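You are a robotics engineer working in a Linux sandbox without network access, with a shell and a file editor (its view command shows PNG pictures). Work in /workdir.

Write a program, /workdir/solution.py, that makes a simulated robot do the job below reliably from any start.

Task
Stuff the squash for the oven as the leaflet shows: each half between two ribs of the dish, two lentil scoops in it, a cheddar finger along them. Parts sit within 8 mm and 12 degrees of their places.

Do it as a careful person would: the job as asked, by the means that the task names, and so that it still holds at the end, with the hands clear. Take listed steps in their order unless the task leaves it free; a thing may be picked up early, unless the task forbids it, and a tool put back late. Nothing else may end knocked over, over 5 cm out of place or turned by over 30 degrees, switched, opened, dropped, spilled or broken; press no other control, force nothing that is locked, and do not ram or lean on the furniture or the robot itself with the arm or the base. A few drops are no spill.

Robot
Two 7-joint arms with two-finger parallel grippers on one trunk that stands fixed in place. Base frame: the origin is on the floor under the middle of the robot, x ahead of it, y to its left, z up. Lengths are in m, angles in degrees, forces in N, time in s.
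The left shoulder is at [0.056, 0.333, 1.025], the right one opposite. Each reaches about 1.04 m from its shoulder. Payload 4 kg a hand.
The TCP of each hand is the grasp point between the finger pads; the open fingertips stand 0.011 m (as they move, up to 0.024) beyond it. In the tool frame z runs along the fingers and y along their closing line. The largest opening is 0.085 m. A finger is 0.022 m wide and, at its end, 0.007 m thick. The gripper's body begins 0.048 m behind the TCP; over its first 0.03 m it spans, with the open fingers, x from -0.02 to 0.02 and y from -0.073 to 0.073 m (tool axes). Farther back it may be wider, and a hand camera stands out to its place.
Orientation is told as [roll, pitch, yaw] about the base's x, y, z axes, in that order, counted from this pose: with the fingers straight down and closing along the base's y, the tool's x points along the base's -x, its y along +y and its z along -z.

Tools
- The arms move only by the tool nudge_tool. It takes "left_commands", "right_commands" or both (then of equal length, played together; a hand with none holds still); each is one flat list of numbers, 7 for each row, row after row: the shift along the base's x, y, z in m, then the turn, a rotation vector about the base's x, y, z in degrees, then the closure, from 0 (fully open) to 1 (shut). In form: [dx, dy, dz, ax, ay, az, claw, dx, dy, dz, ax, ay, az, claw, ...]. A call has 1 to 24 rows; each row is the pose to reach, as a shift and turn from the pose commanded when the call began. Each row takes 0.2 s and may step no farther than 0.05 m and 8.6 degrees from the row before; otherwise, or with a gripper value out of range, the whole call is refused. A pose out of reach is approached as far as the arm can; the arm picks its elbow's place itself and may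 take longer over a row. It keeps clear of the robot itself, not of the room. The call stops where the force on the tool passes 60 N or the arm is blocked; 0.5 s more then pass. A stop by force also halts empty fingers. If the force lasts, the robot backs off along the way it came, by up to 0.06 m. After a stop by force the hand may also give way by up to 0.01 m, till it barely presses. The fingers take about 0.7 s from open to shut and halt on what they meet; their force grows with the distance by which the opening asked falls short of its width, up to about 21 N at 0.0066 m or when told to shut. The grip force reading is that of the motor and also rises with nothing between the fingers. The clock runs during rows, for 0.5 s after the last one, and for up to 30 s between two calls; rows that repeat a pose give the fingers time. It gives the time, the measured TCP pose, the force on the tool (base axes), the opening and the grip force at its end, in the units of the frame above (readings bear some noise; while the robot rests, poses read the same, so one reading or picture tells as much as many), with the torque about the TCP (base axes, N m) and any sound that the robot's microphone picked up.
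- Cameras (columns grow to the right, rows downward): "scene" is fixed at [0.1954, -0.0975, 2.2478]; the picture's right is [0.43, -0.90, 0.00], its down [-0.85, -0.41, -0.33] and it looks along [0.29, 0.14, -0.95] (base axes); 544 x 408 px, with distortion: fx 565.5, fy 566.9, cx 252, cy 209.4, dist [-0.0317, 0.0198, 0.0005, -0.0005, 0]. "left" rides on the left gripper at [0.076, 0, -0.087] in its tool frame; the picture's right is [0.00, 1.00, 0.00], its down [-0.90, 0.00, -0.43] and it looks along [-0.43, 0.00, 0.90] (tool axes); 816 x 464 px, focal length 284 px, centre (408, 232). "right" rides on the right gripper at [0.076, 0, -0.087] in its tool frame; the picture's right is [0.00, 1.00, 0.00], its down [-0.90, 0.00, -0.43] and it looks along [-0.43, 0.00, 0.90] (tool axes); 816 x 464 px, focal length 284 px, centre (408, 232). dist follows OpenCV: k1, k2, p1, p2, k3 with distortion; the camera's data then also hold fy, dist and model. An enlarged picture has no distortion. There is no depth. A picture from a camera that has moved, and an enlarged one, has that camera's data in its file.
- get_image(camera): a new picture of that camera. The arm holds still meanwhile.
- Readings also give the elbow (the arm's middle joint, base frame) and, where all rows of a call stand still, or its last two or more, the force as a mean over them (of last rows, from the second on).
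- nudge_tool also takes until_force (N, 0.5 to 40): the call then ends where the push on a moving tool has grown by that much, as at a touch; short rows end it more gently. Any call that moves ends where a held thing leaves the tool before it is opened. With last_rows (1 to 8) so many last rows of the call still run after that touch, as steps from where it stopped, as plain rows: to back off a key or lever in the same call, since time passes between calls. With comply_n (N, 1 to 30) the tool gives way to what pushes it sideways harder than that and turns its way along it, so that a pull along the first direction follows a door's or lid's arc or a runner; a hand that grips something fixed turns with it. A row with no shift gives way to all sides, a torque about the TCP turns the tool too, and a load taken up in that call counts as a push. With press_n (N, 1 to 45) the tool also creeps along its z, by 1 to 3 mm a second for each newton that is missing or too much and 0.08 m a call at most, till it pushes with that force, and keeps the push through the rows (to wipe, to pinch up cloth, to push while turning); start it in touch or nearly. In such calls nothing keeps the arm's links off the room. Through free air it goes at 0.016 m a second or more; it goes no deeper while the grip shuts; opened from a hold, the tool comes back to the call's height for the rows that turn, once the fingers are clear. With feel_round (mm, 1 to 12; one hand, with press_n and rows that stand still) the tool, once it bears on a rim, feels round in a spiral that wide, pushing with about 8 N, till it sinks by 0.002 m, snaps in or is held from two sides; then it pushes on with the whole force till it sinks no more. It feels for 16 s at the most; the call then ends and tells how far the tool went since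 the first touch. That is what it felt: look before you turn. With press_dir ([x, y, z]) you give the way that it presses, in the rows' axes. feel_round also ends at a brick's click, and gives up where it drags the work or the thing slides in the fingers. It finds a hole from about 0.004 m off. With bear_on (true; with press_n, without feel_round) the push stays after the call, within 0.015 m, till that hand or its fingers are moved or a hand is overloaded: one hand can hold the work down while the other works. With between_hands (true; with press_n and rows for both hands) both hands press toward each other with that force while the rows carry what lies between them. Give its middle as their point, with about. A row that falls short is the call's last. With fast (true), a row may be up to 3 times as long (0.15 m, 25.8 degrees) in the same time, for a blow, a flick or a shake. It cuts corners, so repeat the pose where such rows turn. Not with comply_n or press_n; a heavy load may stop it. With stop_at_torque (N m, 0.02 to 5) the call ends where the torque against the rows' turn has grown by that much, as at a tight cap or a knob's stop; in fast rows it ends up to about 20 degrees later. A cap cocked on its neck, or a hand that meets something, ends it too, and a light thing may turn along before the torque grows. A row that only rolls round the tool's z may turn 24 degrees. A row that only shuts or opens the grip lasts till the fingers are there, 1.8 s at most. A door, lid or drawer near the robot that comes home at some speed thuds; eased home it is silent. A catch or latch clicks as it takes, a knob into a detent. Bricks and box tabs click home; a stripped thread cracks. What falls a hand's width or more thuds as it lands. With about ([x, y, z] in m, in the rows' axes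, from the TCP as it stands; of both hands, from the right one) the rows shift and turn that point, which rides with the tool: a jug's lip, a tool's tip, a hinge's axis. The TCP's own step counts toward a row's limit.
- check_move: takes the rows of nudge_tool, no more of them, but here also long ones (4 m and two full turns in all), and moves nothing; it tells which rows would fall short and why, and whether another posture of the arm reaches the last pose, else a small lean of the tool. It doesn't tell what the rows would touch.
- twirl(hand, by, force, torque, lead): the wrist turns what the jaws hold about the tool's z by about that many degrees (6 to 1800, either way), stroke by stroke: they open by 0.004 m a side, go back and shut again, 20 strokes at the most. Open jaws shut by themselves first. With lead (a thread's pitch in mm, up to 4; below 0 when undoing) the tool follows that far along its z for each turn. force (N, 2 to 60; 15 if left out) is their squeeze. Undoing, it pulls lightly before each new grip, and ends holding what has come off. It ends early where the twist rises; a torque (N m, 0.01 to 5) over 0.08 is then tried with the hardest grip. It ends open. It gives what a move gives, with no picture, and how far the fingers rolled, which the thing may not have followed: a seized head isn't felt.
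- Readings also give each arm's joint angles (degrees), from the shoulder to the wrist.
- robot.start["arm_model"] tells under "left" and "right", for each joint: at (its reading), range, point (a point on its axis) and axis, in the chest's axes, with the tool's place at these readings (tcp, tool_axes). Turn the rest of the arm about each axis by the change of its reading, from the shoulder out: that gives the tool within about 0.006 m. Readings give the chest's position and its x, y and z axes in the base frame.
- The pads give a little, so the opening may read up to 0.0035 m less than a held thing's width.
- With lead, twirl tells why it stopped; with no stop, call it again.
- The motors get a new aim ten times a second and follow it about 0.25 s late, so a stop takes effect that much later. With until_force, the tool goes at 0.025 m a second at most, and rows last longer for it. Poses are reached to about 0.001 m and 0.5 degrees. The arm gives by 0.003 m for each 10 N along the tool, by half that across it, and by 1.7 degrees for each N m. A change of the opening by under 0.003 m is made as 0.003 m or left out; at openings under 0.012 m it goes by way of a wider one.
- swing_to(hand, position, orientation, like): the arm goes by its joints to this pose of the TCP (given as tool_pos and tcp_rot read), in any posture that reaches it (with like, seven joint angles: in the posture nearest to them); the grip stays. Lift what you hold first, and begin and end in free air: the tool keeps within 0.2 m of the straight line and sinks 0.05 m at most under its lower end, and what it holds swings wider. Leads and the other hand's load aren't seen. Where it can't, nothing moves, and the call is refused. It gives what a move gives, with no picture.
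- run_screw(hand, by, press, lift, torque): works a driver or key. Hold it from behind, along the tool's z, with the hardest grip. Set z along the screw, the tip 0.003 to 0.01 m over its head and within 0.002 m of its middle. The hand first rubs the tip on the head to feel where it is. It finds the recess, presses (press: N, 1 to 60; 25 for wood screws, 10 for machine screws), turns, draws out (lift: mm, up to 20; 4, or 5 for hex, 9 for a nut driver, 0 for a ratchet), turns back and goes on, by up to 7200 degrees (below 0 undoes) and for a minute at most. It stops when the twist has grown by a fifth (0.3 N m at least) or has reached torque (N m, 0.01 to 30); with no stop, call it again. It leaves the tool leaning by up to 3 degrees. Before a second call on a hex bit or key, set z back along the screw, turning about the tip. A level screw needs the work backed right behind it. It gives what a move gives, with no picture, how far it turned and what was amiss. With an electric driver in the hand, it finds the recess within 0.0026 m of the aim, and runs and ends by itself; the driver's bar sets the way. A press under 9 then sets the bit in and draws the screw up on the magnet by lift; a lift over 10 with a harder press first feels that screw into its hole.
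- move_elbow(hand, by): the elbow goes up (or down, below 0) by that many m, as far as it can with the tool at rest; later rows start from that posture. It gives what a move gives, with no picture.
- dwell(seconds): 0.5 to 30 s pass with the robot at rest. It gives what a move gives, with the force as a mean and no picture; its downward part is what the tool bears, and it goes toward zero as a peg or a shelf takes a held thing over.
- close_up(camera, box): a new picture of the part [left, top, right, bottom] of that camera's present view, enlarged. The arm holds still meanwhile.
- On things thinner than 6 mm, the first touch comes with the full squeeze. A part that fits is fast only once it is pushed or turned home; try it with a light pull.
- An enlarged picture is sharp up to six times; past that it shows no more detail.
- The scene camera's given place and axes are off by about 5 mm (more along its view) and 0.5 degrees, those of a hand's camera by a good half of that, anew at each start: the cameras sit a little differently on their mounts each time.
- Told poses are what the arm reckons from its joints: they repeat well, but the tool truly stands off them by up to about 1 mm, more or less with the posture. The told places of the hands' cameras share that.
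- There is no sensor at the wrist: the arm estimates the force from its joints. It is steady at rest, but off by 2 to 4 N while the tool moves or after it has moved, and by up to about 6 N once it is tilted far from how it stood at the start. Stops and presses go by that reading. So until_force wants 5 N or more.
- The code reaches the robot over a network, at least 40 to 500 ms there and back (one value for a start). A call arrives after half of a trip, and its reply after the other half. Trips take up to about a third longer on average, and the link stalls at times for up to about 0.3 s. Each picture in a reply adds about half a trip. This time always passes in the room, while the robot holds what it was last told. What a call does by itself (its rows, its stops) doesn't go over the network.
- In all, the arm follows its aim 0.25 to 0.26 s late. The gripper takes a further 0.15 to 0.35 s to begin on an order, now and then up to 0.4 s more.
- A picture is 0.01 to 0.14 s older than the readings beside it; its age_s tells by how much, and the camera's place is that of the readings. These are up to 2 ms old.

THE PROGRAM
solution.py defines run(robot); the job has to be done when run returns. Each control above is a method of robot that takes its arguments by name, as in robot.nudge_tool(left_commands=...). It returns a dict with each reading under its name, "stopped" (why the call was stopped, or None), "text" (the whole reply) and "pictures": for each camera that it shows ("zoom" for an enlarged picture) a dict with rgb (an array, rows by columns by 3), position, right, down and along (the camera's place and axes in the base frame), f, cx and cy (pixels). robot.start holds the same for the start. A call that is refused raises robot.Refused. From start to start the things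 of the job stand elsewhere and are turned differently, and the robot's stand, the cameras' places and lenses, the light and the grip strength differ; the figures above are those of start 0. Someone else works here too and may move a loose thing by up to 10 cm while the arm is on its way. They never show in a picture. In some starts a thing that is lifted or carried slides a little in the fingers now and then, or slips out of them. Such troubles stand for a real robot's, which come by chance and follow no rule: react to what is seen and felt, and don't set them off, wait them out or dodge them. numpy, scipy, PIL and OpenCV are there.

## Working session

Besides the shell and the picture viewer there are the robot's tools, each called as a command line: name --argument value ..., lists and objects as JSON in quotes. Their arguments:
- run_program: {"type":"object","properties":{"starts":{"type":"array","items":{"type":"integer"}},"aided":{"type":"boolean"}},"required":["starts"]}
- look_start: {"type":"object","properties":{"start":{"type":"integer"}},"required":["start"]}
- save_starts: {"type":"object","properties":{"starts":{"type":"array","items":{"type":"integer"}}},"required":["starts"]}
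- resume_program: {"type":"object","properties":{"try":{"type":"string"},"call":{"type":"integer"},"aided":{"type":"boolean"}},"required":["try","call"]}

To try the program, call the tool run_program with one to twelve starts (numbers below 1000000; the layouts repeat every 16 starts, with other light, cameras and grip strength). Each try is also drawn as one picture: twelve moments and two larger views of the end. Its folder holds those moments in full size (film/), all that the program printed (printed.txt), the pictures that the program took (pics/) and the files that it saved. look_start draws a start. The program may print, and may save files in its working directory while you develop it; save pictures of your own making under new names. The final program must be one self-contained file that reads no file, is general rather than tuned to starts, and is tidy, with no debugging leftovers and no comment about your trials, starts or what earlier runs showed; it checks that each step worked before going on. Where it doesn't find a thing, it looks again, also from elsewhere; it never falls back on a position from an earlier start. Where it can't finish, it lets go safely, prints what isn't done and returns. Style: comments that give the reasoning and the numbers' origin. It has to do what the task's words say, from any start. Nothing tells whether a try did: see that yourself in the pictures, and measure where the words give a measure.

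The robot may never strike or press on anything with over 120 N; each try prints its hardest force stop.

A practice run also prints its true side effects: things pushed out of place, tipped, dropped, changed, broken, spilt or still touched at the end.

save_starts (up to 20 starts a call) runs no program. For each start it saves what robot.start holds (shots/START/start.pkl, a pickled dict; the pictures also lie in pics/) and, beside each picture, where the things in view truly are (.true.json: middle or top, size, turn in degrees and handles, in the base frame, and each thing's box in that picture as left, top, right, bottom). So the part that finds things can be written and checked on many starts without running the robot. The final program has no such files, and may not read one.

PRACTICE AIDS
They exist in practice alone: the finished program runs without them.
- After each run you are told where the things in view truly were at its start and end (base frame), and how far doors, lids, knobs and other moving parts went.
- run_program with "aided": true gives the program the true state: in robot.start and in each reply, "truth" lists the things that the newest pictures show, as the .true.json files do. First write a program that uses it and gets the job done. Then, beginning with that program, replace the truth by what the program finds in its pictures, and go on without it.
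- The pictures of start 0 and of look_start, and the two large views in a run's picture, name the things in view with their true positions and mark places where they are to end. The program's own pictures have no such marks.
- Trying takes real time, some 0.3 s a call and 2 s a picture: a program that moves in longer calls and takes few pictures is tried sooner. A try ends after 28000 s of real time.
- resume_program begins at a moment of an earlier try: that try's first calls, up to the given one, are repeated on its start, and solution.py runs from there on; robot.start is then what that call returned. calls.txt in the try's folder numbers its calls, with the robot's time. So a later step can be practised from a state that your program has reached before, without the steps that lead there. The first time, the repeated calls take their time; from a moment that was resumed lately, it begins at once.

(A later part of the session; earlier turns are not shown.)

```bash
cd /workdir; cat dev/main.py | sed -n 1,400p
```

```text
from dataclasses import dataclass, replace
from itertools import combinations, product

import cv2
import numpy as np
from scipy.spatial.transform import Rotation as Rot

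UP = np.array([0.0, 0.0, 1.0])


def note(*words):
    pass


def turn(degrees):
    return Rot.from_euler('z', degrees, degrees=True)


def fold(degrees):
    return (degrees + 90) % 180 - 90


def ramp(value, low, high):
    return np.clip((value - low) / (high - low), 0, 1)


def oval(a, b, z, power=2.0):
    t = np.linspace(0, 2 * np.pi, 48, endpoint=False)
    r = (abs(np.cos(t)) ** power + abs(np.sin(t)) ** power) ** (-1 / power)
    return np.c_[a * r * np.cos(t), b * r * np.sin(t), np.full(len(t), z)]


def oblong(a, b, z, corner):
    t = np.radians([90 * quarter + d for quarter in range(4) for d in (1, 23, 45, 67, 89)])
    c, s = np.cos(t), np.sin(t)
    return np.c_[np.sign(c) * (a - corner) + corner * c, np.sign(s) * (b - corner) + corner * s,
                 np.full(len(t), z)]


@dataclass(eq=False)
class Kind:
    name: str
    bodies: list
    footprint: tuple = ()
    height: float = 0.0
    seat: float = 0.0
    width: float = 0.0
    ask: float = 0.0
    low: float = 0.0
    ahead: float = 0.0
    leans: tuple = ()


DISH = Kind('dish', [[oblong(0.0845, 0.1355, 0.026, 0.017)]], (0.085, 0.137, 0.018), 0.026)
HALF = Kind('squash half',
            [[oval(a, b, z, 2.7) for a, b, z in ((0.0615, 0.027, 0.031), (0.0615, 0.0272, 0.022),
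                                                 (0.053, 0.019, 0.010), (0.042, 0.011, 0))]],
            (0.0625, 0.028, 0.026), 0.031, seat=0.005, width=0.056, ask=0.0533, low=0.012, ahead=0.0063,
            leans=(30, 38, 20))
SCOOP = Kind('lentil scoop',
             [[oval(r, r, z) for r, z in ((0.0163, 0.012), (0.011, 0), (0.0155, 0.005), (0.0157, 0.018),
                                          (0.013, 0.023), (0.009, 0.027))]],
             (0.016, 0.016, 0.016), 0.027, seat=0.017, width=0.031, ask=0.028, low=0.004, ahead=0.0045,
             leans=(30, 38, 20))
CHEDDAR = Kind('cheddar finger', [[oblong(0.0348, 0.0138, z, 0.001) for z in (0.010, 0)]],
               (0.035, 0.014, 0.001), 0.010, seat=0.044, width=0.028, ask=0.0256, low=0.0012, ahead=0.008,
               leans=(18, 26, 34))
PADS = Kind('pads', [[oblong(0.011, 0.0188, side * y, 0.003)[:, [0, 2, 1]] + [0, 0, 0.011 - 0.0188]
                      for y in (0.0425, 0.0445)] for side in (1, -1)])
PARTS = (HALF, SCOOP, CHEDDAR)
SLOTS = (-0.0825, 0.0, 0.0825)


@dataclass(eq=False)
class Thing:
    kind: Kind
    pos: np.ndarray
    rot: Rot
    seen: float = 0.0
    match: float = 0.0
    slant: float = np.inf

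    @property
    def yaw(self):
        x = self.rot.apply([1, 0, 0])
        return fold(np.degrees(np.arctan2(x[1], x[0])))

    @property
    def tilt(self):
        return np.degrees(np.arccos(np.clip(self.rot.apply(UP)[2], -1, 1)))

    @property
    def top(self):
        return self.at(np.concatenate(self.kind.bodies[0] + [[self.kind.height * UP]]))[:, 2].max()

    def at(self, points):
        return self.pos + self.rot.apply(points)

    def local(self, points):
        return turn(-self.yaw).apply(points - self.pos)

    def off(self, other):
        return np.linalg.norm((self.pos - other.pos)[:2])

    def outside(self, points):
        a, b, corner = self.kind.footprint
        q = abs(self.local(points)[..., :2]) - [a - corner, b - corner]
        return np.linalg.norm(np.maximum(q, 0), axis=-1) + np.minimum(q.max(-1), 0) - corner

    def room(self, points):
        beside = self.outside(points)
        if self.kind is DISH:
            beside = np.maximum(beside, np.minimum(-beside - 0.008, 3 * (points[:, 2] - self.pos[2] - 0.005)))
        return np.maximum(beside, 3 * (points[:, 2] - self.top)).min()


def finger_tip(gap):
    return 0.011 + np.sqrt(0.0575 ** 2 - (0.037 - (0.085 - gap) / 2) ** 2) - 0.044


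def gripper_blocks(gap):
    g, t = gap / 2, finger_tip(gap)
    pad = [(0.011, g, t), (0.011, g + 0.007, t), (0.011, g, t - 0.038), (0.011, g + 0.013, t - 0.038),
           (0.008, g + 0.011, t - 0.008)]
    link = [(0.019, g + 0.001, t - 0.046), (0.012, g + 0.02, t - 0.036), (0.018, g + 0.04, t - 0.066),
            (0.02, 0.07, -0.085), (0.02, 0.008, -0.085)]
    palm = [(0.022, 0, -0.054), (0.022, 0.035, -0.054), (0.038, 0, -0.08), (0.038, 0.045, -0.08)]
    return [np.array([(sx * x, sy * y, z) for x, y, z in block for sx in (1, -1)])
            for block in (pad, link, palm) for sy in (1, -1)]


def gripper_points(*gaps):
    return np.array([a + share * (b - a) for gap in gaps for block in gripper_blocks(gap)[:4]
                     for a, b in combinations(block, 2) for share in (0, 0.25, 0.5, 0.75, 1)])


def white_of(rgb):
    px = cv2.GaussianBlur(rgb.astype(np.float32), (0, 0), 1.5).reshape(-1, 3)
    high, low = px.max(1), px.min(1)
    px = px[(high < 245) & (high > 100) & (low > 0.7 * high)]
    if len(px) < 500:
        return np.full(3, 190.0)
    blue = px[:, 2] / px[:, 1]
    cloth = px[(blue >= np.percentile(blue, 70)) & (px[:, 1] >= np.percentile(px[:, 1], 30))]
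    return np.median(cloth / cloth[:, 1:2], 0) * np.percentile(px[:, 1], 75)


class View:
    def __init__(self, picture, origin, white, blocks=()):
        self.origin = origin
        self.axes = np.array([picture['right'], picture['down'], picture['along']], float)
        self.f = picture['f']
        self.centre = np.array([picture['cx'], picture['cy']]) - 0.5
        self.rgb = cv2.GaussianBlur(picture['rgb'].astype(np.float32), (0, 0), 0.9) / np.float32(white)
        r, g, b = np.moveaxis(self.rgb, -1, 0)
        chroma = r - b
        hue = (g - b + 0.03) / np.maximum(chroma, 0.02)
        rich = chroma + chroma / np.maximum(r, 0.02)
        coloured, yellow = ramp(chroma, 0.10, 0.20), ramp(hue, 0.52, 0.60)
        pale = ramp(rich, 0.42, 0.52) * ramp(rich, 1.15, 0.95)
        cheese = ramp(chroma, 0.09, 0.16) * ramp(hue + 0.3 * rich, 0.89, 0.99) * pale
        greenish = ramp(1 - (r + b) / (2 * g + 0.001), -0.025, 0.02)
        self.maps = {
            HALF: coloured * yellow * ramp(hue, 0.95, 0.87) * ramp(rich, 0.85, 1.1),
            SCOOP: coloured * (1 - yellow) * ramp(hue, 0.22, 0.30) * ramp(rich - 3 * hue, -0.8, -0.55),
            CHEDDAR: cv2.morphologyEx(cheese, cv2.MORPH_OPEN, np.ones((3, 3), np.uint8)),
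            DISH: greenish * ramp(g, 0.3, 0.45) * ramp(chroma, 0.3, 0.2),
            PADS: ramp(chroma, 0.2, 0.12) * ramp(g, 0.42, 0.28),
        }
        self.clear = np.ones(r.shape, np.float32)
        for block in blocks:
            cv2.fillConvexPoly(self.clear, cv2.convexHull(self.project(block).astype(np.int32)), 0)

    def slant(self, thing):
        ray = thing.pos + thing.kind.height / 2 * UP - self.origin
        return np.linalg.norm(ray[:2]) / max(-ray[2], 0.001)

    def depth(self, points):
        return np.maximum((points - self.origin) @ self.axes[2], 0.005)

    def project(self, points):
        return self.centre + self.f * ((points - self.origin) @ self.axes[:2].T) / self.depth(points)[..., None]


def sample(image, uv):
    uv = uv.astype(np.float32)
    return cv2.remap(image, uv[..., 0], uv[..., 1], cv2.INTER_LINEAR)


def outline(view, points, count=90):
    uv = view.project(points)
    loop = cv2.convexHull(uv.astype(np.float32), returnPoints=False).ravel()
    loop = np.r_[loop, loop[0]]
    steps = np.diff(uv[loop], axis=0)
    lengths = np.linalg.norm(steps, axis=1) + 1e-9
    way = np.r_[0, np.cumsum(lengths)]
    marks = (np.arange(count) + 0.5) * way[-1] / count
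    side = np.searchsorted(way, marks) - 1
    share = ((marks - way[side]) / lengths[side])[:, None]
    spots = points[loop[side]] * (1 - share) + points[loop[side + 1]] * share
    return spots, steps[side][:, ::-1] * [1, -1] / lengths[side, None]


def edges(view, kind, points, reach):
    spots, normals = outline(view, points)
    pixel = view.depth(spots) / view.f
    span = np.clip(reach / pixel.mean(), 2, 40)
    offsets = np.arange(-int(2 * span) - 6, int(2 * span) + 7) * 0.5
    middle = len(offsets) // 2
    uv = view.project(spots)[:, None] + offsets[:, None] * normals[:, None]
    own, rgb, clear = sample(view.maps[kind], uv), sample(view.rgb, uv), sample(view.clear, uv)
    step = (own[:, :-12] + own[:, 2:-10] - own[:, 10:-2] - own[:, 12:]) / 2 * clear[:, :-12] * clear[:, 12:]
    sharp = np.linalg.norm(rgb[:, 5:-7] - rgb[:, 7:-5], axis=2)
    offsets = offsets[6:-6]
    score = np.maximum(step, 0) * sharp * np.exp(-0.5 * (offsets / span) ** 2)
    best = score.argmax(1)
    near = (abs(offsets - offsets[best, None]) < 1.1) * score ** 2
    miss = (near @ offsets) / (near.sum(1) + 1e-12) * pixel
    weight = ramp(step[np.arange(len(best)), best], 0.15, 0.6)
    ray = (uv[:, middle] - view.centre) / view.f
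    push = np.c_[normals, -(normals * ray).sum(1)] @ view.axes
    return spots, push, miss, weight, clear[:, middle - 6:middle + 7].min(1) > 0.5, pixel


def fit(start, views, height=0.0003, tilt=0.1, reach=0.008):
    thing = replace(start)
    spin = 0.1 if thing.kind in (SCOOP, PADS) else 30
    stiffness = 1 / np.r_[0.03, 0.03, height, np.radians([tilt, tilt, spin])] ** 2
    bodies = [np.concatenate(rings) for rings in thing.kind.bodies]
    for reach in np.geomspace(reach, 0.002, 6):
        found = [edges(view, thing.kind, thing.at(body), reach) for view in views for body in bodies]
        spots, push, miss, weight, visible, pixel = (np.concatenate(part) for part in zip(*found))
        rows = np.c_[push, np.cross(spots - thing.pos, push)]
        moved = np.r_[thing.pos - start.pos, (thing.rot * start.rot.inv()).as_rotvec()]
        change = np.zeros(6)
        for _ in range(3):
            w = weight / (1 + ((miss - rows @ change) / (0.35 * reach)) ** 2) / (2 * pixel) ** 2
            change = np.linalg.solve((rows.T * w) @ rows + np.diag(stiffness), (rows.T * w) @ miss - stiffness * moved)
        thing.pos, thing.rot = thing.pos + change[:3], Rot.from_rotvec(change[3:]) * thing.rot
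    on_edge = weight * (abs(miss - rows @ change) < 0.001 + 0.7 * pixel)
    thing.seen, thing.match = visible.mean(), on_edge[visible].sum() / max(visible.sum(), 1)
    thing.slant = min(view.slant(thing) for view in views)
    return thing


def candidates(view, kind, level, middle, extent, yaws, cell=0.002):
    ring = kind.bodies[0][0]
    xs, ys = (m + np.arange(-e, e, cell) for m, e in zip(middle, extent))
    grid = np.stack(np.meshgrid(xs, ys, [level + ring[0, 2]], indexing='ij'), -1)[:, :, 0]
    plan = sample(view.maps[kind] * view.clear, view.project(grid))
    radius = int(np.linalg.norm(ring[:, :2], axis=1).max() / cell) + 6
    disc = cv2.getStructuringElement(cv2.MORPH_ELLIPSE, (9, 9))
    scores = []
    for yaw in yaws:
        body = np.zeros((2 * radius + 1,) * 2, np.uint8)
        corners = turn(yaw).apply(ring)[:, 1::-1] / cell + radius
        cv2.fillConvexPoly(body, np.round(corners * 16).astype(np.int32), 1, shift=4)
        inner, outer = body - cv2.erode(body, disc), cv2.dilate(body, disc) - body
        template = np.float32(inner / inner.sum() - outer / outer.sum())
        scores.append(cv2.filter2D(plan, -1, template, borderType=cv2.BORDER_CONSTANT))
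    best, which = np.max(scores, 0), np.argmax(scores, 0)
    found = []
    while best.max() > 0.35 and len(found) < 12:
        i, j = np.unravel_index(best.argmax(), best.shape)
        found.append(Thing(kind, np.array([xs[i], ys[j], level]), turn(yaws[which[i, j]])))
        cv2.circle(best, (int(j), int(i)), int(1.5 * min(kind.footprint[:2]) / cell), 0, -1)
    return found


def distinct(things):
    kept = []
    for thing in things:
        if not any(other.kind is thing.kind and other.outside(thing.pos) < 0.004 for other in kept):
            kept.append(thing)
    return kept


DOWN = Rot.from_matrix(np.diag([-1.0, 1.0, -1.0]))


def attitude(heading, lean):
    return turn(heading + 180) * Rot.from_euler('y', lean, degrees=True) * DOWN


class Hand:
    def __init__(self, robot, side):
        self.robot, self.side, self.reply = robot, side, robot.start
        self.sign = 1 if side == 'left' else -1
        self.opening, self.resting = 0.085, False
        self.mount, self.white = np.array([0.076, 0, -0.087]), None

    def reading(self, name):
        return self.reply[f'{self.side}_{name}']

    @property
    def pos(self):
        return np.array(self.reading('tool_pos'), float)

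    @property
    def rot(self):
        return Rot.from_euler('xyz', self.reading('tcp_rot'), degrees=True) * DOWN

    def play(self, poses, **options):
        for first in range(0, len(poses), 24):
            part = poses[first:first + 24]
            here, back = self.pos, self.rot.inv()
            rows = [float(value) for pos, rot in part for value in
                    (*(pos - here), *(rot * back).as_rotvec(degrees=True), 1 - self.opening / 0.085)]
            try:
                self.reply = self.robot.nudge_tool(**{f'{self.side}_commands': rows}, **options)
            except self.robot.Refused as refusal:
                print(f'The {self.side} arm refused a move: {refusal}')
                return False
            pos, rot = part[-1]
            if (self.reply['stopped'] or np.linalg.norm(pos - self.pos) > 0.005
                    or np.degrees((rot * self.rot.inv()).magnitude()) > 3):
                note('stopped', self.side, self.reply['stopped'], self.reading('wrist_force'), pos - self.pos)
                return False
        return True

    def move(self, *waypoints, step=0.035, **options):
        self.resting = False
        poses = [(self.pos, self.rot)]
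        for pos, rot in waypoints:
            start, start_rot = poses[-1]
            shift, swing = np.asarray(pos) - start, (rot * start_rot.inv()).as_rotvec()
            count = int(np.ceil(max(np.linalg.norm(shift) / step, np.degrees(np.linalg.norm(swing)) / 5.5)))
            poses += [(start + shift * i / count, Rot.from_rotvec(swing * i / count) * start_rot)
                      for i in range(1, count + 1)]
        return self.play(poses[1:] + poses[-1:], **options)

    def rise(self, height, step=0.02):
        return self.pos[2] > height - 0.002 or self.move((np.r_[self.pos[:2], height], self.rot), step=step)

    def travel(self, pos, rot, height, opening=None):
        if not self.rise(height):
            return False
        self.opening = opening or self.opening
        return self.move((np.r_[pos[:2], max(pos[2], height)], rot), (pos, rot))

    def lower(self, pos, rot):
        if np.linalg.norm((pos - self.pos)[:2]) > 0.002:
            self.move((np.r_[pos[:2], max(pos[2], self.pos[2])], rot), step=0.01)
        self.move((pos, rot), step=0.005, until_force=8)
        return np.linalg.norm(pos - self.pos)

    def grip(self, opening):
        self.opening = opening
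        return self.play([(self.pos, self.rot)] * 3)

    def holds(self):
        return self.reading('finger_force') > 0.8 and self.reading('finger_gap') > self.opening + 0.0004

    def take_hold(self, ask):
        wide = self.opening
        for _ in range(3):
            self.grip(ask)
            gap = self.reading('finger_gap')
            note('grip', ask, gap, self.reading('finger_force'))
            if self.holds() and gap > ask + 0.0017:
                return True
            self.grip(wide)
            ask = gap - 0.0025
        return False

    def reaches(self, pos, rot):
        return np.linalg.norm(pos - rot.apply([0, 0, 0.3095]) - [0.06, self.sign * 0.333, 1.025]) < 0.72

    def flip(self):
        axis = self.robot.start['arm_model'][self.side]['axis'][6]
        quarter = turn(-90 * np.copysign(1, self.reading('joint angles')[6] * axis[2]))
        self.move((self.pos, quarter * self.rot), (self.pos, quarter * quarter * self.rot))

    def rest(self):
        if self.resting:
            return
        pos, rot = np.array([0.5, self.sign * 0.55, 1.05]), attitude(0, 10)
        if not self.travel(pos, rot, 0.95, 0.085) or max(np.abs(self.reading('joint angles')[:5:2])) > 90:
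            note('SWING', self.reading('joint angles'))
            try:
                self.reply = self.robot.swing_to(
                    hand=self.side, position=pos.tolist(), like=[0, 30, 0, 90, 0, 50, 0],
                    orientation=(rot * DOWN.inv()).as_euler('xyz', degrees=True).tolist())
            except self.robot.Refused as refusal:
                print(f'The {self.side} arm refused to unwind: {refusal}')
        self.resting = True

    def picture(self):
        return self.robot.get_image(camera=self.side)['pictures'][self.side]

    def view(self, picture, masked=True):
        blocks = [self.pos + self.rot.apply(block) for block in gripper_blocks(min(self.reading('finger_gap'), 0.085))]
        return View(picture, self.pos + self.rot.apply(self.mount), self.white, blocks if masked else ())

    def look(self):
        return self.view(self.picture())

    def calibrate(self):
        picture = self.picture()
        self.white = white_of(picture['rgb'])
```

```bash
cd /workdir; cat dev/main.py | sed -n 401,800p; cat dev/log.py
```

```text
        view, pos, rot = self.view(picture, masked=False), self.pos, self.rot
        guesses = [Thing(PADS, pos + rot.apply([x, 0, z]), rot) for x in (-0.004, 0.004) for z in (-0.008, 0, 0.008)]
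        pads = max((fit(guess, [view], height=0.03) for guess in guesses), key=lambda thing: thing.match)
        pads = fit(pads, [view], height=0.03, reach=0.002)
        error = rot.inv().apply(pads.pos - pos)
        note('calibrate', self.side, error, pads.match, self.white.round())
        if pads.match < 0.55 or np.linalg.norm(error) > 0.02:
            return False
        self.mount = self.mount - error
        return True


@dataclass
class Grasp:
    hand: Hand
    heading: float
    lean: float
    low: float
    opening: float

    def pose(self, kind, pos, heading=None):
        heading = self.heading if heading is None else heading
        rot = attitude(heading, self.lean)
        corner = pos + self.low * UP - turn(heading).apply([kind.ahead, 0, 0])
        return corner - rot.apply([-0.011, 0, finger_tip(kind.width)]), rot


class Cook:
    def __init__(self, robot):
        self.left, self.right = Hand(robot, 'left'), Hand(robot, 'right')
        self.hand = self.left
        self.level, self.levels = 0.76, []
        self.dish = self.area = None
        self.things, self.missed = [], []

    @property
    def safe_height(self):
        return self.level + 0.10

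    def use(self, hand):
        (self.right if hand is self.left else self.left).rest()
        self.hand = hand
        return hand

    def prepare(self):
        for hand in (self.right, self.left):
            hand.flip()
        for hand in (self.right, self.left):
            self.use(hand)
            for x, y in ((0.44, 0.0), (0.41, -0.06), (0.48, 0.05)):
                hand.travel(np.array([x, hand.sign * y, 1.05]), attitude(0, 30), self.safe_height)
                if hand.calibrate():
                    break

    def look_down(self, hand, spot, height):
        self.use(hand).travel(np.r_[spot[0] - 0.06, spot[1], self.level + height], attitude(0, 18), self.safe_height, 0.085)
        return hand.look()

    def locate_dish(self, view):
        found = [fit(self.dish, [view], height=0.01)] if self.dish else []
        if not found or found[0].match < 0.75:
            guesses = candidates(view, DISH, self.level, [0.66, view.origin[1]], [0.26, 0.5], np.arange(-90, 90, 4))
            found += [fit(guess, [view], height=0.01, reach=0.012) for guess in guesses[:3]]
            note('dish search', *found)
        found = [dish for dish in found if dish.match > 0.55 and dish.seen > 0.3 and abs(dish.pos[2] - self.level) < 0.03]
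        if not found:
            return False
        dish = max(found, key=lambda dish: dish.match * dish.seen)
        if self.dish is None:
            self.area, self.level = dish, dish.pos[2]
        dish.pos[2] = self.level
        if self.dish and (dish.off(self.dish) > 0.005 or abs(fold(dish.yaw - self.dish.yaw)) > 3):
            note('DISH MOVED', self.dish, dish)
            swing = turn(fold(dish.yaw - self.dish.yaw))
            for thing in filter(self.in_dish, self.things):
                thing.pos, thing.rot = dish.pos + swing.apply(thing.pos - self.dish.pos), swing * thing.rot
        self.dish = dish
        return True

    def search_dish(self):
        if self.locate_dish(self.look_down(self.hand, self.dish.pos, 0.16) if self.dish else self.hand.look()):
            return True
        return any(self.locate_dish(self.look_down(self.left if y > 0 else self.right, [x, y], 0.3))
                   for x, y in ((0.62, 0.05), (0.62, -0.05), (0.62, -0.3), (0.62, 0.3)))

    def in_dish(self, thing):
        return self.dish.outside(thing.pos) < 0

    def covered(self, thing):
        return thing.kind is SCOOP and any(
            other.kind is CHEDDAR and other.outside(thing.pos) < 0.008 and other.top > thing.top for other in self.things)

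    def refine(self, guess, view):
        thing = fit(guess, [view])
        if thing.match < (0.55 if thing.kind is SCOOP else 0.8):
            loose = fit(fit(guess, [view], 0.02, 20, 0.015), [view], 0.02, 20)
            if loose.match > thing.match + 0.2 and -0.02 < loose.pos[2] - self.level < 0.07:
                return loose
        return thing

    def find(self, view):
        found = []
        for kind in PARTS:
            yaws = [0] if kind is SCOOP else np.arange(-90, 90, 10)
            for inside, middle, extent in ((False, self.area.pos - [0.025, 0, 0], [0.195, 0.52]),
                                           (True, self.dish.pos, [0.18, 0.18])):
                for guess in candidates(view, kind, self.level + inside * kind.seat, middle, extent, yaws):
                    if self.in_dish(guess) == inside and view.slant(guess) < 1:
                        found.append(self.refine(guess, view))
        return [thing for thing in found if thing.match > 0.55 and thing.seen > 0.45]

    def update(self, view):
        kept, found = [], self.find(view)
        for thing in self.things:
            if self.covered(thing) or view.slant(thing) > np.clip(thing.slant, 0.35, 0.6):
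                kept.append(thing)
                continue
            again = self.refine(thing, view)
            if again.seen < 0.45:
                kept.append(thing)
            elif again.match > 0.4:
                found.append(again)
        self.things = distinct(kept + sorted(found, key=lambda thing: -thing.match))

    def survey(self):
        if not self.search_dish():
            return False
        self.things = [thing for thing in self.things if self.in_dish(thing)]
        for hand in sorted((self.left, self.right), key=lambda hand: hand is not self.hand):
            self.update(self.look_down(hand, self.area.pos + [0, hand.sign * 0.25, 0], 0.23))
        for seat in self.places(HALF)[::-self.hand.sign]:
            if any(self.in_dish(thing) for thing in self.things):
                self.update(self.look_down(self.hand, seat.pos, 0.10))
        note('survey', *self.things)
        return True

    def places(self, kind):
        seats = [Thing(HALF, self.dish.at([0, y, HALF.seat]), turn(self.dish.yaw)) for y in SLOTS]
        if kind is HALF:
            return seats
        halves = [self.occupant(seat) or seat for seat in seats]
        return [Thing(kind, np.r_[half.pos[:2], self.level + kind.seat] + turn(half.yaw).apply([x, 0, 0]), turn(half.yaw))
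                for half in halves for x in ((-0.018, 0.017) if kind is SCOOP else (0,))]

    def occupant(self, place):
        for thing in self.things:
            if thing.kind is place.kind and thing.off(place) < (0.008 if place.kind is SCOOP else 0.006):
                if thing.kind is SCOOP or abs(fold(thing.yaw - place.yaw)) < 9 and thing.tilt < 10:
                    return thing
        return None

    def open_places(self, kind):
        return [place for place in self.places(kind) if self.occupant(place) is None]

    def room(self, points, obstacles):
        points = points[points[:, 2] < max(points[:, 2].min() + 0.01, self.level + 0.09)]
        behind = 0.115 + 0.25 * (points[:, 2] - self.level) - self.area.local(points)[:, 0]
        return min([behind.min()] + [obstacle.room(points) for obstacle in obstacles])

    def misses(self, thing):
        return [grasp for other, grasp in self.missed if other.kind is thing.kind and other.off(thing) < 0.01]

    def plan(self, thing, place):
        kind = thing.kind
        obstacles = [self.dish] + [t for t in self.things if t is not thing and t.off(thing) < 0.2]
        if kind is SCOOP:
            headings = np.arange(-90, 91, 15)
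        else:
            headings = [h for h in thing.yaw + np.array([-180, 0, 180]) if abs(h) <= 105]
        spares = (0.014, 0.009, 0.006)
        shapes = {spare: gripper_points(kind.width + spare) for spare in spares}
        missed = self.misses(thing)
        options = []
        for hand, heading, (rank, lean), spare, lift in product(
                (self.left, self.right), headings, enumerate(kind.leans), spares, (0, 0.004, 0.008, 0.012, 0.017)):
            cost = (abs(heading) / 90 + 0.3 * (heading * hand.sign > 0) + 0.6 * rank + 200 * lift
                    + 150 * (spares[0] - spare) + 10 * max(0, -hand.sign * (thing.pos[1] - self.area.pos[1]))
                    + 0.2 * (hand is not self.hand)
                    + sum(0.7 for old in missed if old.hand is hand and abs(old.heading - heading) < 20))
            if kind.low + lift < thing.top - thing.pos[2] - 0.004:
                options.append((cost, Grasp(hand, heading, lean, kind.low + lift, kind.width + spare), spare))
        best, least = None, np.inf
        for cost, grasp, spare in sorted(options, key=lambda option: option[0]):
            if cost >= least:
                break
            pos, rot = grasp.pose(kind, thing.pos)
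            if not (grasp.hand.reaches(pos, rot) and grasp.hand.reaches(*grasp.pose(kind, place.pos, place.yaw))):
                continue
            room = self.room(pos + rot.apply(shapes[spare]), obstacles)
            cost += 1000 * max(0, 0.004 - room)
            if room > -0.001 and cost < least:
                best, least = grasp, cost
        return best

    def next_job(self, kind):
        def across(thing):
            return self.dish.local(thing.pos)[1]

        places = sorted(self.open_places(kind), key=across)
        placed = [self.occupant(place) for place in self.places(kind)]
        free = [t for t in self.things if t.kind is kind and t not in placed and len(self.misses(t)) < 4]
        free = sorted(free, key=lambda t: 0.2 * len(self.misses(t)) - t.match)[:len(places)]
        for thing in sorted(free, key=lambda t: self.dish.outside(t.pos)):
            if self.in_dish(thing):
                place = min(places, key=thing.off)
            elif kind is CHEDDAR:
                place = places[sorted(free, key=across).index(thing)]
            else:
                place = max(places, key=lambda p: (round(abs(across(p) - across(thing)), 2), p.pos[0]))
            if self.plan(thing, place):
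                return thing, place
        return None

    def pick(self, thing, place):
        kind = thing.kind
        grasp = self.plan(thing, place)
        hand = self.use(grasp.hand)
        self.missed.append((thing, grasp))
        pos, rot = grasp.pose(kind, thing.pos)
        height = max(self.safe_height, pos[2] + 0.06)
        if not hand.travel(np.r_[pos[:2], height] - turn(grasp.heading).apply([0.035, 0, 0]), rot, height, grasp.opening):
            return None
        far = hand.look()
        self.update(far)
        thing = min((t for t in self.things if t.kind is kind and t.off(thing) < 0.025), key=thing.off, default=None)
        self.missed.pop()
        grasp = thing and self.plan(thing, place)
        if not grasp or grasp.hand is not hand:
            note('gone')
            return None
        self.missed.append((thing, grasp))
        pos, rot = grasp.pose(kind, thing.pos)
        tops = [t.top for t in self.things + [self.dish] if t.outside(thing.pos) < 0.045]
        if not hand.travel(pos + (max(tops) + 0.012 - thing.pos[2] - grasp.low) * UP, rot, height, grasp.opening):
            return None
        near = hand.look()
        both, close = fit(thing, [far, near], height=0.01), fit(thing, [near])
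        note('poised', grasp, thing, 'both', both, 'close', close)
        if both.match < 0.55 or close.match < 0.4 or both.off(thing) > 0.008:
            return None
        if abs(both.pos[2] - thing.pos[2]) > 0.005:
            close = both
        elif abs(thing.pos[2] - self.level) < 0.002:
            self.levels.append(both.pos[2] - 0.0005)
            self.level = close.pos[2] = np.median(self.levels)
        if kind is not SCOOP:
            grasp.heading += fold(close.yaw - grasp.heading)
        if hand.lower(*grasp.pose(kind, close.pos)) > 0.003 or not hand.take_hold(kind.ask):
            return None
        self.things.remove(thing)
        self.missed.pop()
        return grasp, Thing(kind, close.pos, turn(grasp.heading))

    def sight(self, place, view):
        if place.kind is HALF:
            return self.locate_dish(view)
        half = min((thing for thing in self.things if thing.kind is HALF), key=place.off)
        again = fit(half, [view])
        note('base', again)
        if again.match > 0.6:
            half.pos, half.rot = again.pos, again.rot
        return again.match > 0.6

    def carry(self, grasp, origin, place):
        hand, kind = grasp.hand, origin.kind
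        offset, twist = hand.rot.inv().apply(origin.pos - hand.pos), hand.rot.inv() * origin.rot
        height = hand.pos[2] + max(max(t.top for t in self.things + [self.dish]) + 0.011 - origin.pos[2], 0.02)
        pos, rot = grasp.pose(kind, place.pos, place.yaw)
        if not (hand.rise(height, step=0.012) and hand.holds() and hand.move((np.r_[pos[:2], height], rot), step=0.025)):
            return False
        fingers = gripper_points(kind.width, kind.width + 0.009)
        for lowered in (False, True):
            view = hand.look()
            if not (hand.holds() and (self.sight(place, view) or lowered)):
                return False
            place = min(self.places(kind), key=place.off)
            expected = Thing(kind, hand.pos + hand.rot.apply(offset), hand.rot * twist)
            held = fit(expected, [view])
            note('held', expected, held, hand.reading('finger_gap'), hand.reading('finger_force'))
            held = held if held.match > 0.4 else expected
            offset = hand.rot.inv().apply(held.pos - hand.pos) * [1, 0, 1]
            rot = turn(fold(place.yaw - held.yaw)) * hand.rot
            twist = hand.rot.inv() * held.rot
            pos = place.pos + 0.001 * UP - rot.apply(offset)
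            obstacles = [t for t in self.things if t.off(place) < 0.12] + [self.dish]
            while self.room(pos + rot.apply(fingers), obstacles) < 0.001 and pos[2] < height:
                pos = pos + 0.0005 * UP
            if np.linalg.norm(pos - hand.pos) > 0.0012:
                short = hand.lower(pos, rot)
                if short > 0.012:
                    return False
        return True

    def transfer(self, thing, place):
        picked = self.pick(thing, place)
        if picked is None:
            return False
        grasp, origin = picked
        hand, kind = grasp.hand, origin.kind
        if not self.carry(grasp, origin, place):
            if hand.holds():
                note('PUT BACK')
                pos, rot = grasp.pose(kind, origin.pos)
                hand.travel(pos + 0.02 * UP, rot, self.safe_height + 0.02)
                hand.lower(pos, rot)
                hand.grip(kind.width + 0.009)
                self.missed.append((origin, grasp))
            return False
        hand.grip(kind.width + 0.009)
        place = min(self.places(kind), key=place.off)
        self.things.append(replace(place))
        view = self.look_down(hand, min(self.places(HALF), key=place.off).pos, 0.10)
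        self.locate_dish(view)
        self.update(view)
        place = min(self.places(kind), key=place.off)
        note('after', place, *[t for t in self.things if t.off(place) < 0.05])
        return self.occupant(place) is not None

    def stage(self):
        return next((kind for kind in PARTS if self.open_places(kind)), None)

    def work(self):
        self.prepare()
        idle = 0
        for _ in range(14):
            if not self.survey() or self.stage() is None:
                return
            kind = self.stage()
            job = self.next_job(kind)
            idle = 0 if job else idle + 1
            if idle > 1:
                return
            while job and self.transfer(*job) and self.stage() is kind:
                job = self.next_job(kind)
            if self.stage() is kind:
                note('TROUBLE', job and job[0])


def run(robot):
    cook = Cook(robot)
    cook.work()
    for hand in (cook.hand, cook.left, cook.right):
        hand.rest()
    if cook.dish is None:
        print('Nothing is done: the dish was not found.')
        return
    left = [f'{len(cook.open_places(kind))} x {kind.name}' for kind in PARTS if cook.open_places(kind)]
    print('Not in place: ' + ', '.join(left) if left else 'All three halves are stuffed.')


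# ---------------------------------------------------------------- development only
import pickle, time, traceback
_LOG = {'out': [], 'lines': [], 'n': 0, 't': 0}
def _fmt(w):
    if isinstance(w, Thing):
        s = '<%s %.1f %.1f %.1f y%.1f t%.0f m%.2f s%.2f' % (w.kind.name.split()[-1][:5], *(w.pos * 1000), w.yaw, w.tilt, w.match, w.seen)
        T = [t for t in _LOG.get('truth') or [] if w.kind.name.split()[-1] in t['name'] and 'plate' not in t['name']]
        if T:
            t = min(T, key=lambda t: np.linalg.norm(np.array(t['centre'][:2]) - w.pos[:2]))
            d = 1000 * (w.at(w.kind.height / 2 * UP) - [*t['centre'][:2], sum(t['foot_top_z']) / 2])
            s += ' err %.1f %.1f %.1f' % tuple(d) + ('' if w.kind is SCOOP else ' %.1f' % fold(w.yaw - t['yaw'] - 90)) + (' TILT%d' % t['tilt'] if t['tilt'] > 2 else '')
        return s + '>'
    if isinstance(w, Grasp): return '[%s h%.0f l%.0f low%.1f o%.0f]' % (w.hand.side, w.heading, w.lean, w.low * 1000, w.opening * 1000)
    if isinstance(w, np.ndarray): return str(np.round(w * (1000 if abs(w).max() < 2 else 1), 1))
    return ('%.4g' % w) if isinstance(w, float) else str(w)
def note(*words):
    _LOG['lines'].append('%d %.0fs ' % (_LOG['n'], _LOG['t']) + ' '.join(_fmt(w) for w in words))
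class _Log:
    def __init__(s, robot):
        s.r = robot; s.start = robot.start; s.Refused = robot.Refused
        _LOG['out'].append(dict({k: v for k, v in robot.start.items() if k != 'pictures'}, call='start', args={}))
    def __getattr__(s, k):
        f = getattr(s.r, k)
        def g(**kw):
            r = f(**kw); q = dict(r); q['call'] = k; q['args'] = kw; _LOG['out'].append(q)
            _LOG['n'] += 1; _LOG['t'] = r.get('time', _LOG['t'])
            if r.get('pictures'): _LOG['truth'] = r.get('truth')
            for key in r:
                if 'reach' in key or 'sound' in key or 'hear' in key or 'micro' in key: note('REPLY', key, r[key])
            return {a: b for a, b in r.items() if a != 'truth'}
        return g
_run = run
def run(robot):
    try: _run(_Log(robot))
    except Exception:
        note(traceback.format_exc()); print(traceback.format_exc()[-600:])
    finally:
        pickle.dump(_LOG['out'], open('out.pkl', 'wb')); open('log.txt', 'w').write('\n'.join(_LOG['lines']) + '\n')
        print('calls', _LOG['n'], 'time', _LOG['t'], 'troubles', sum('TROUBLE' in l for l in _LOG['lines']))
```

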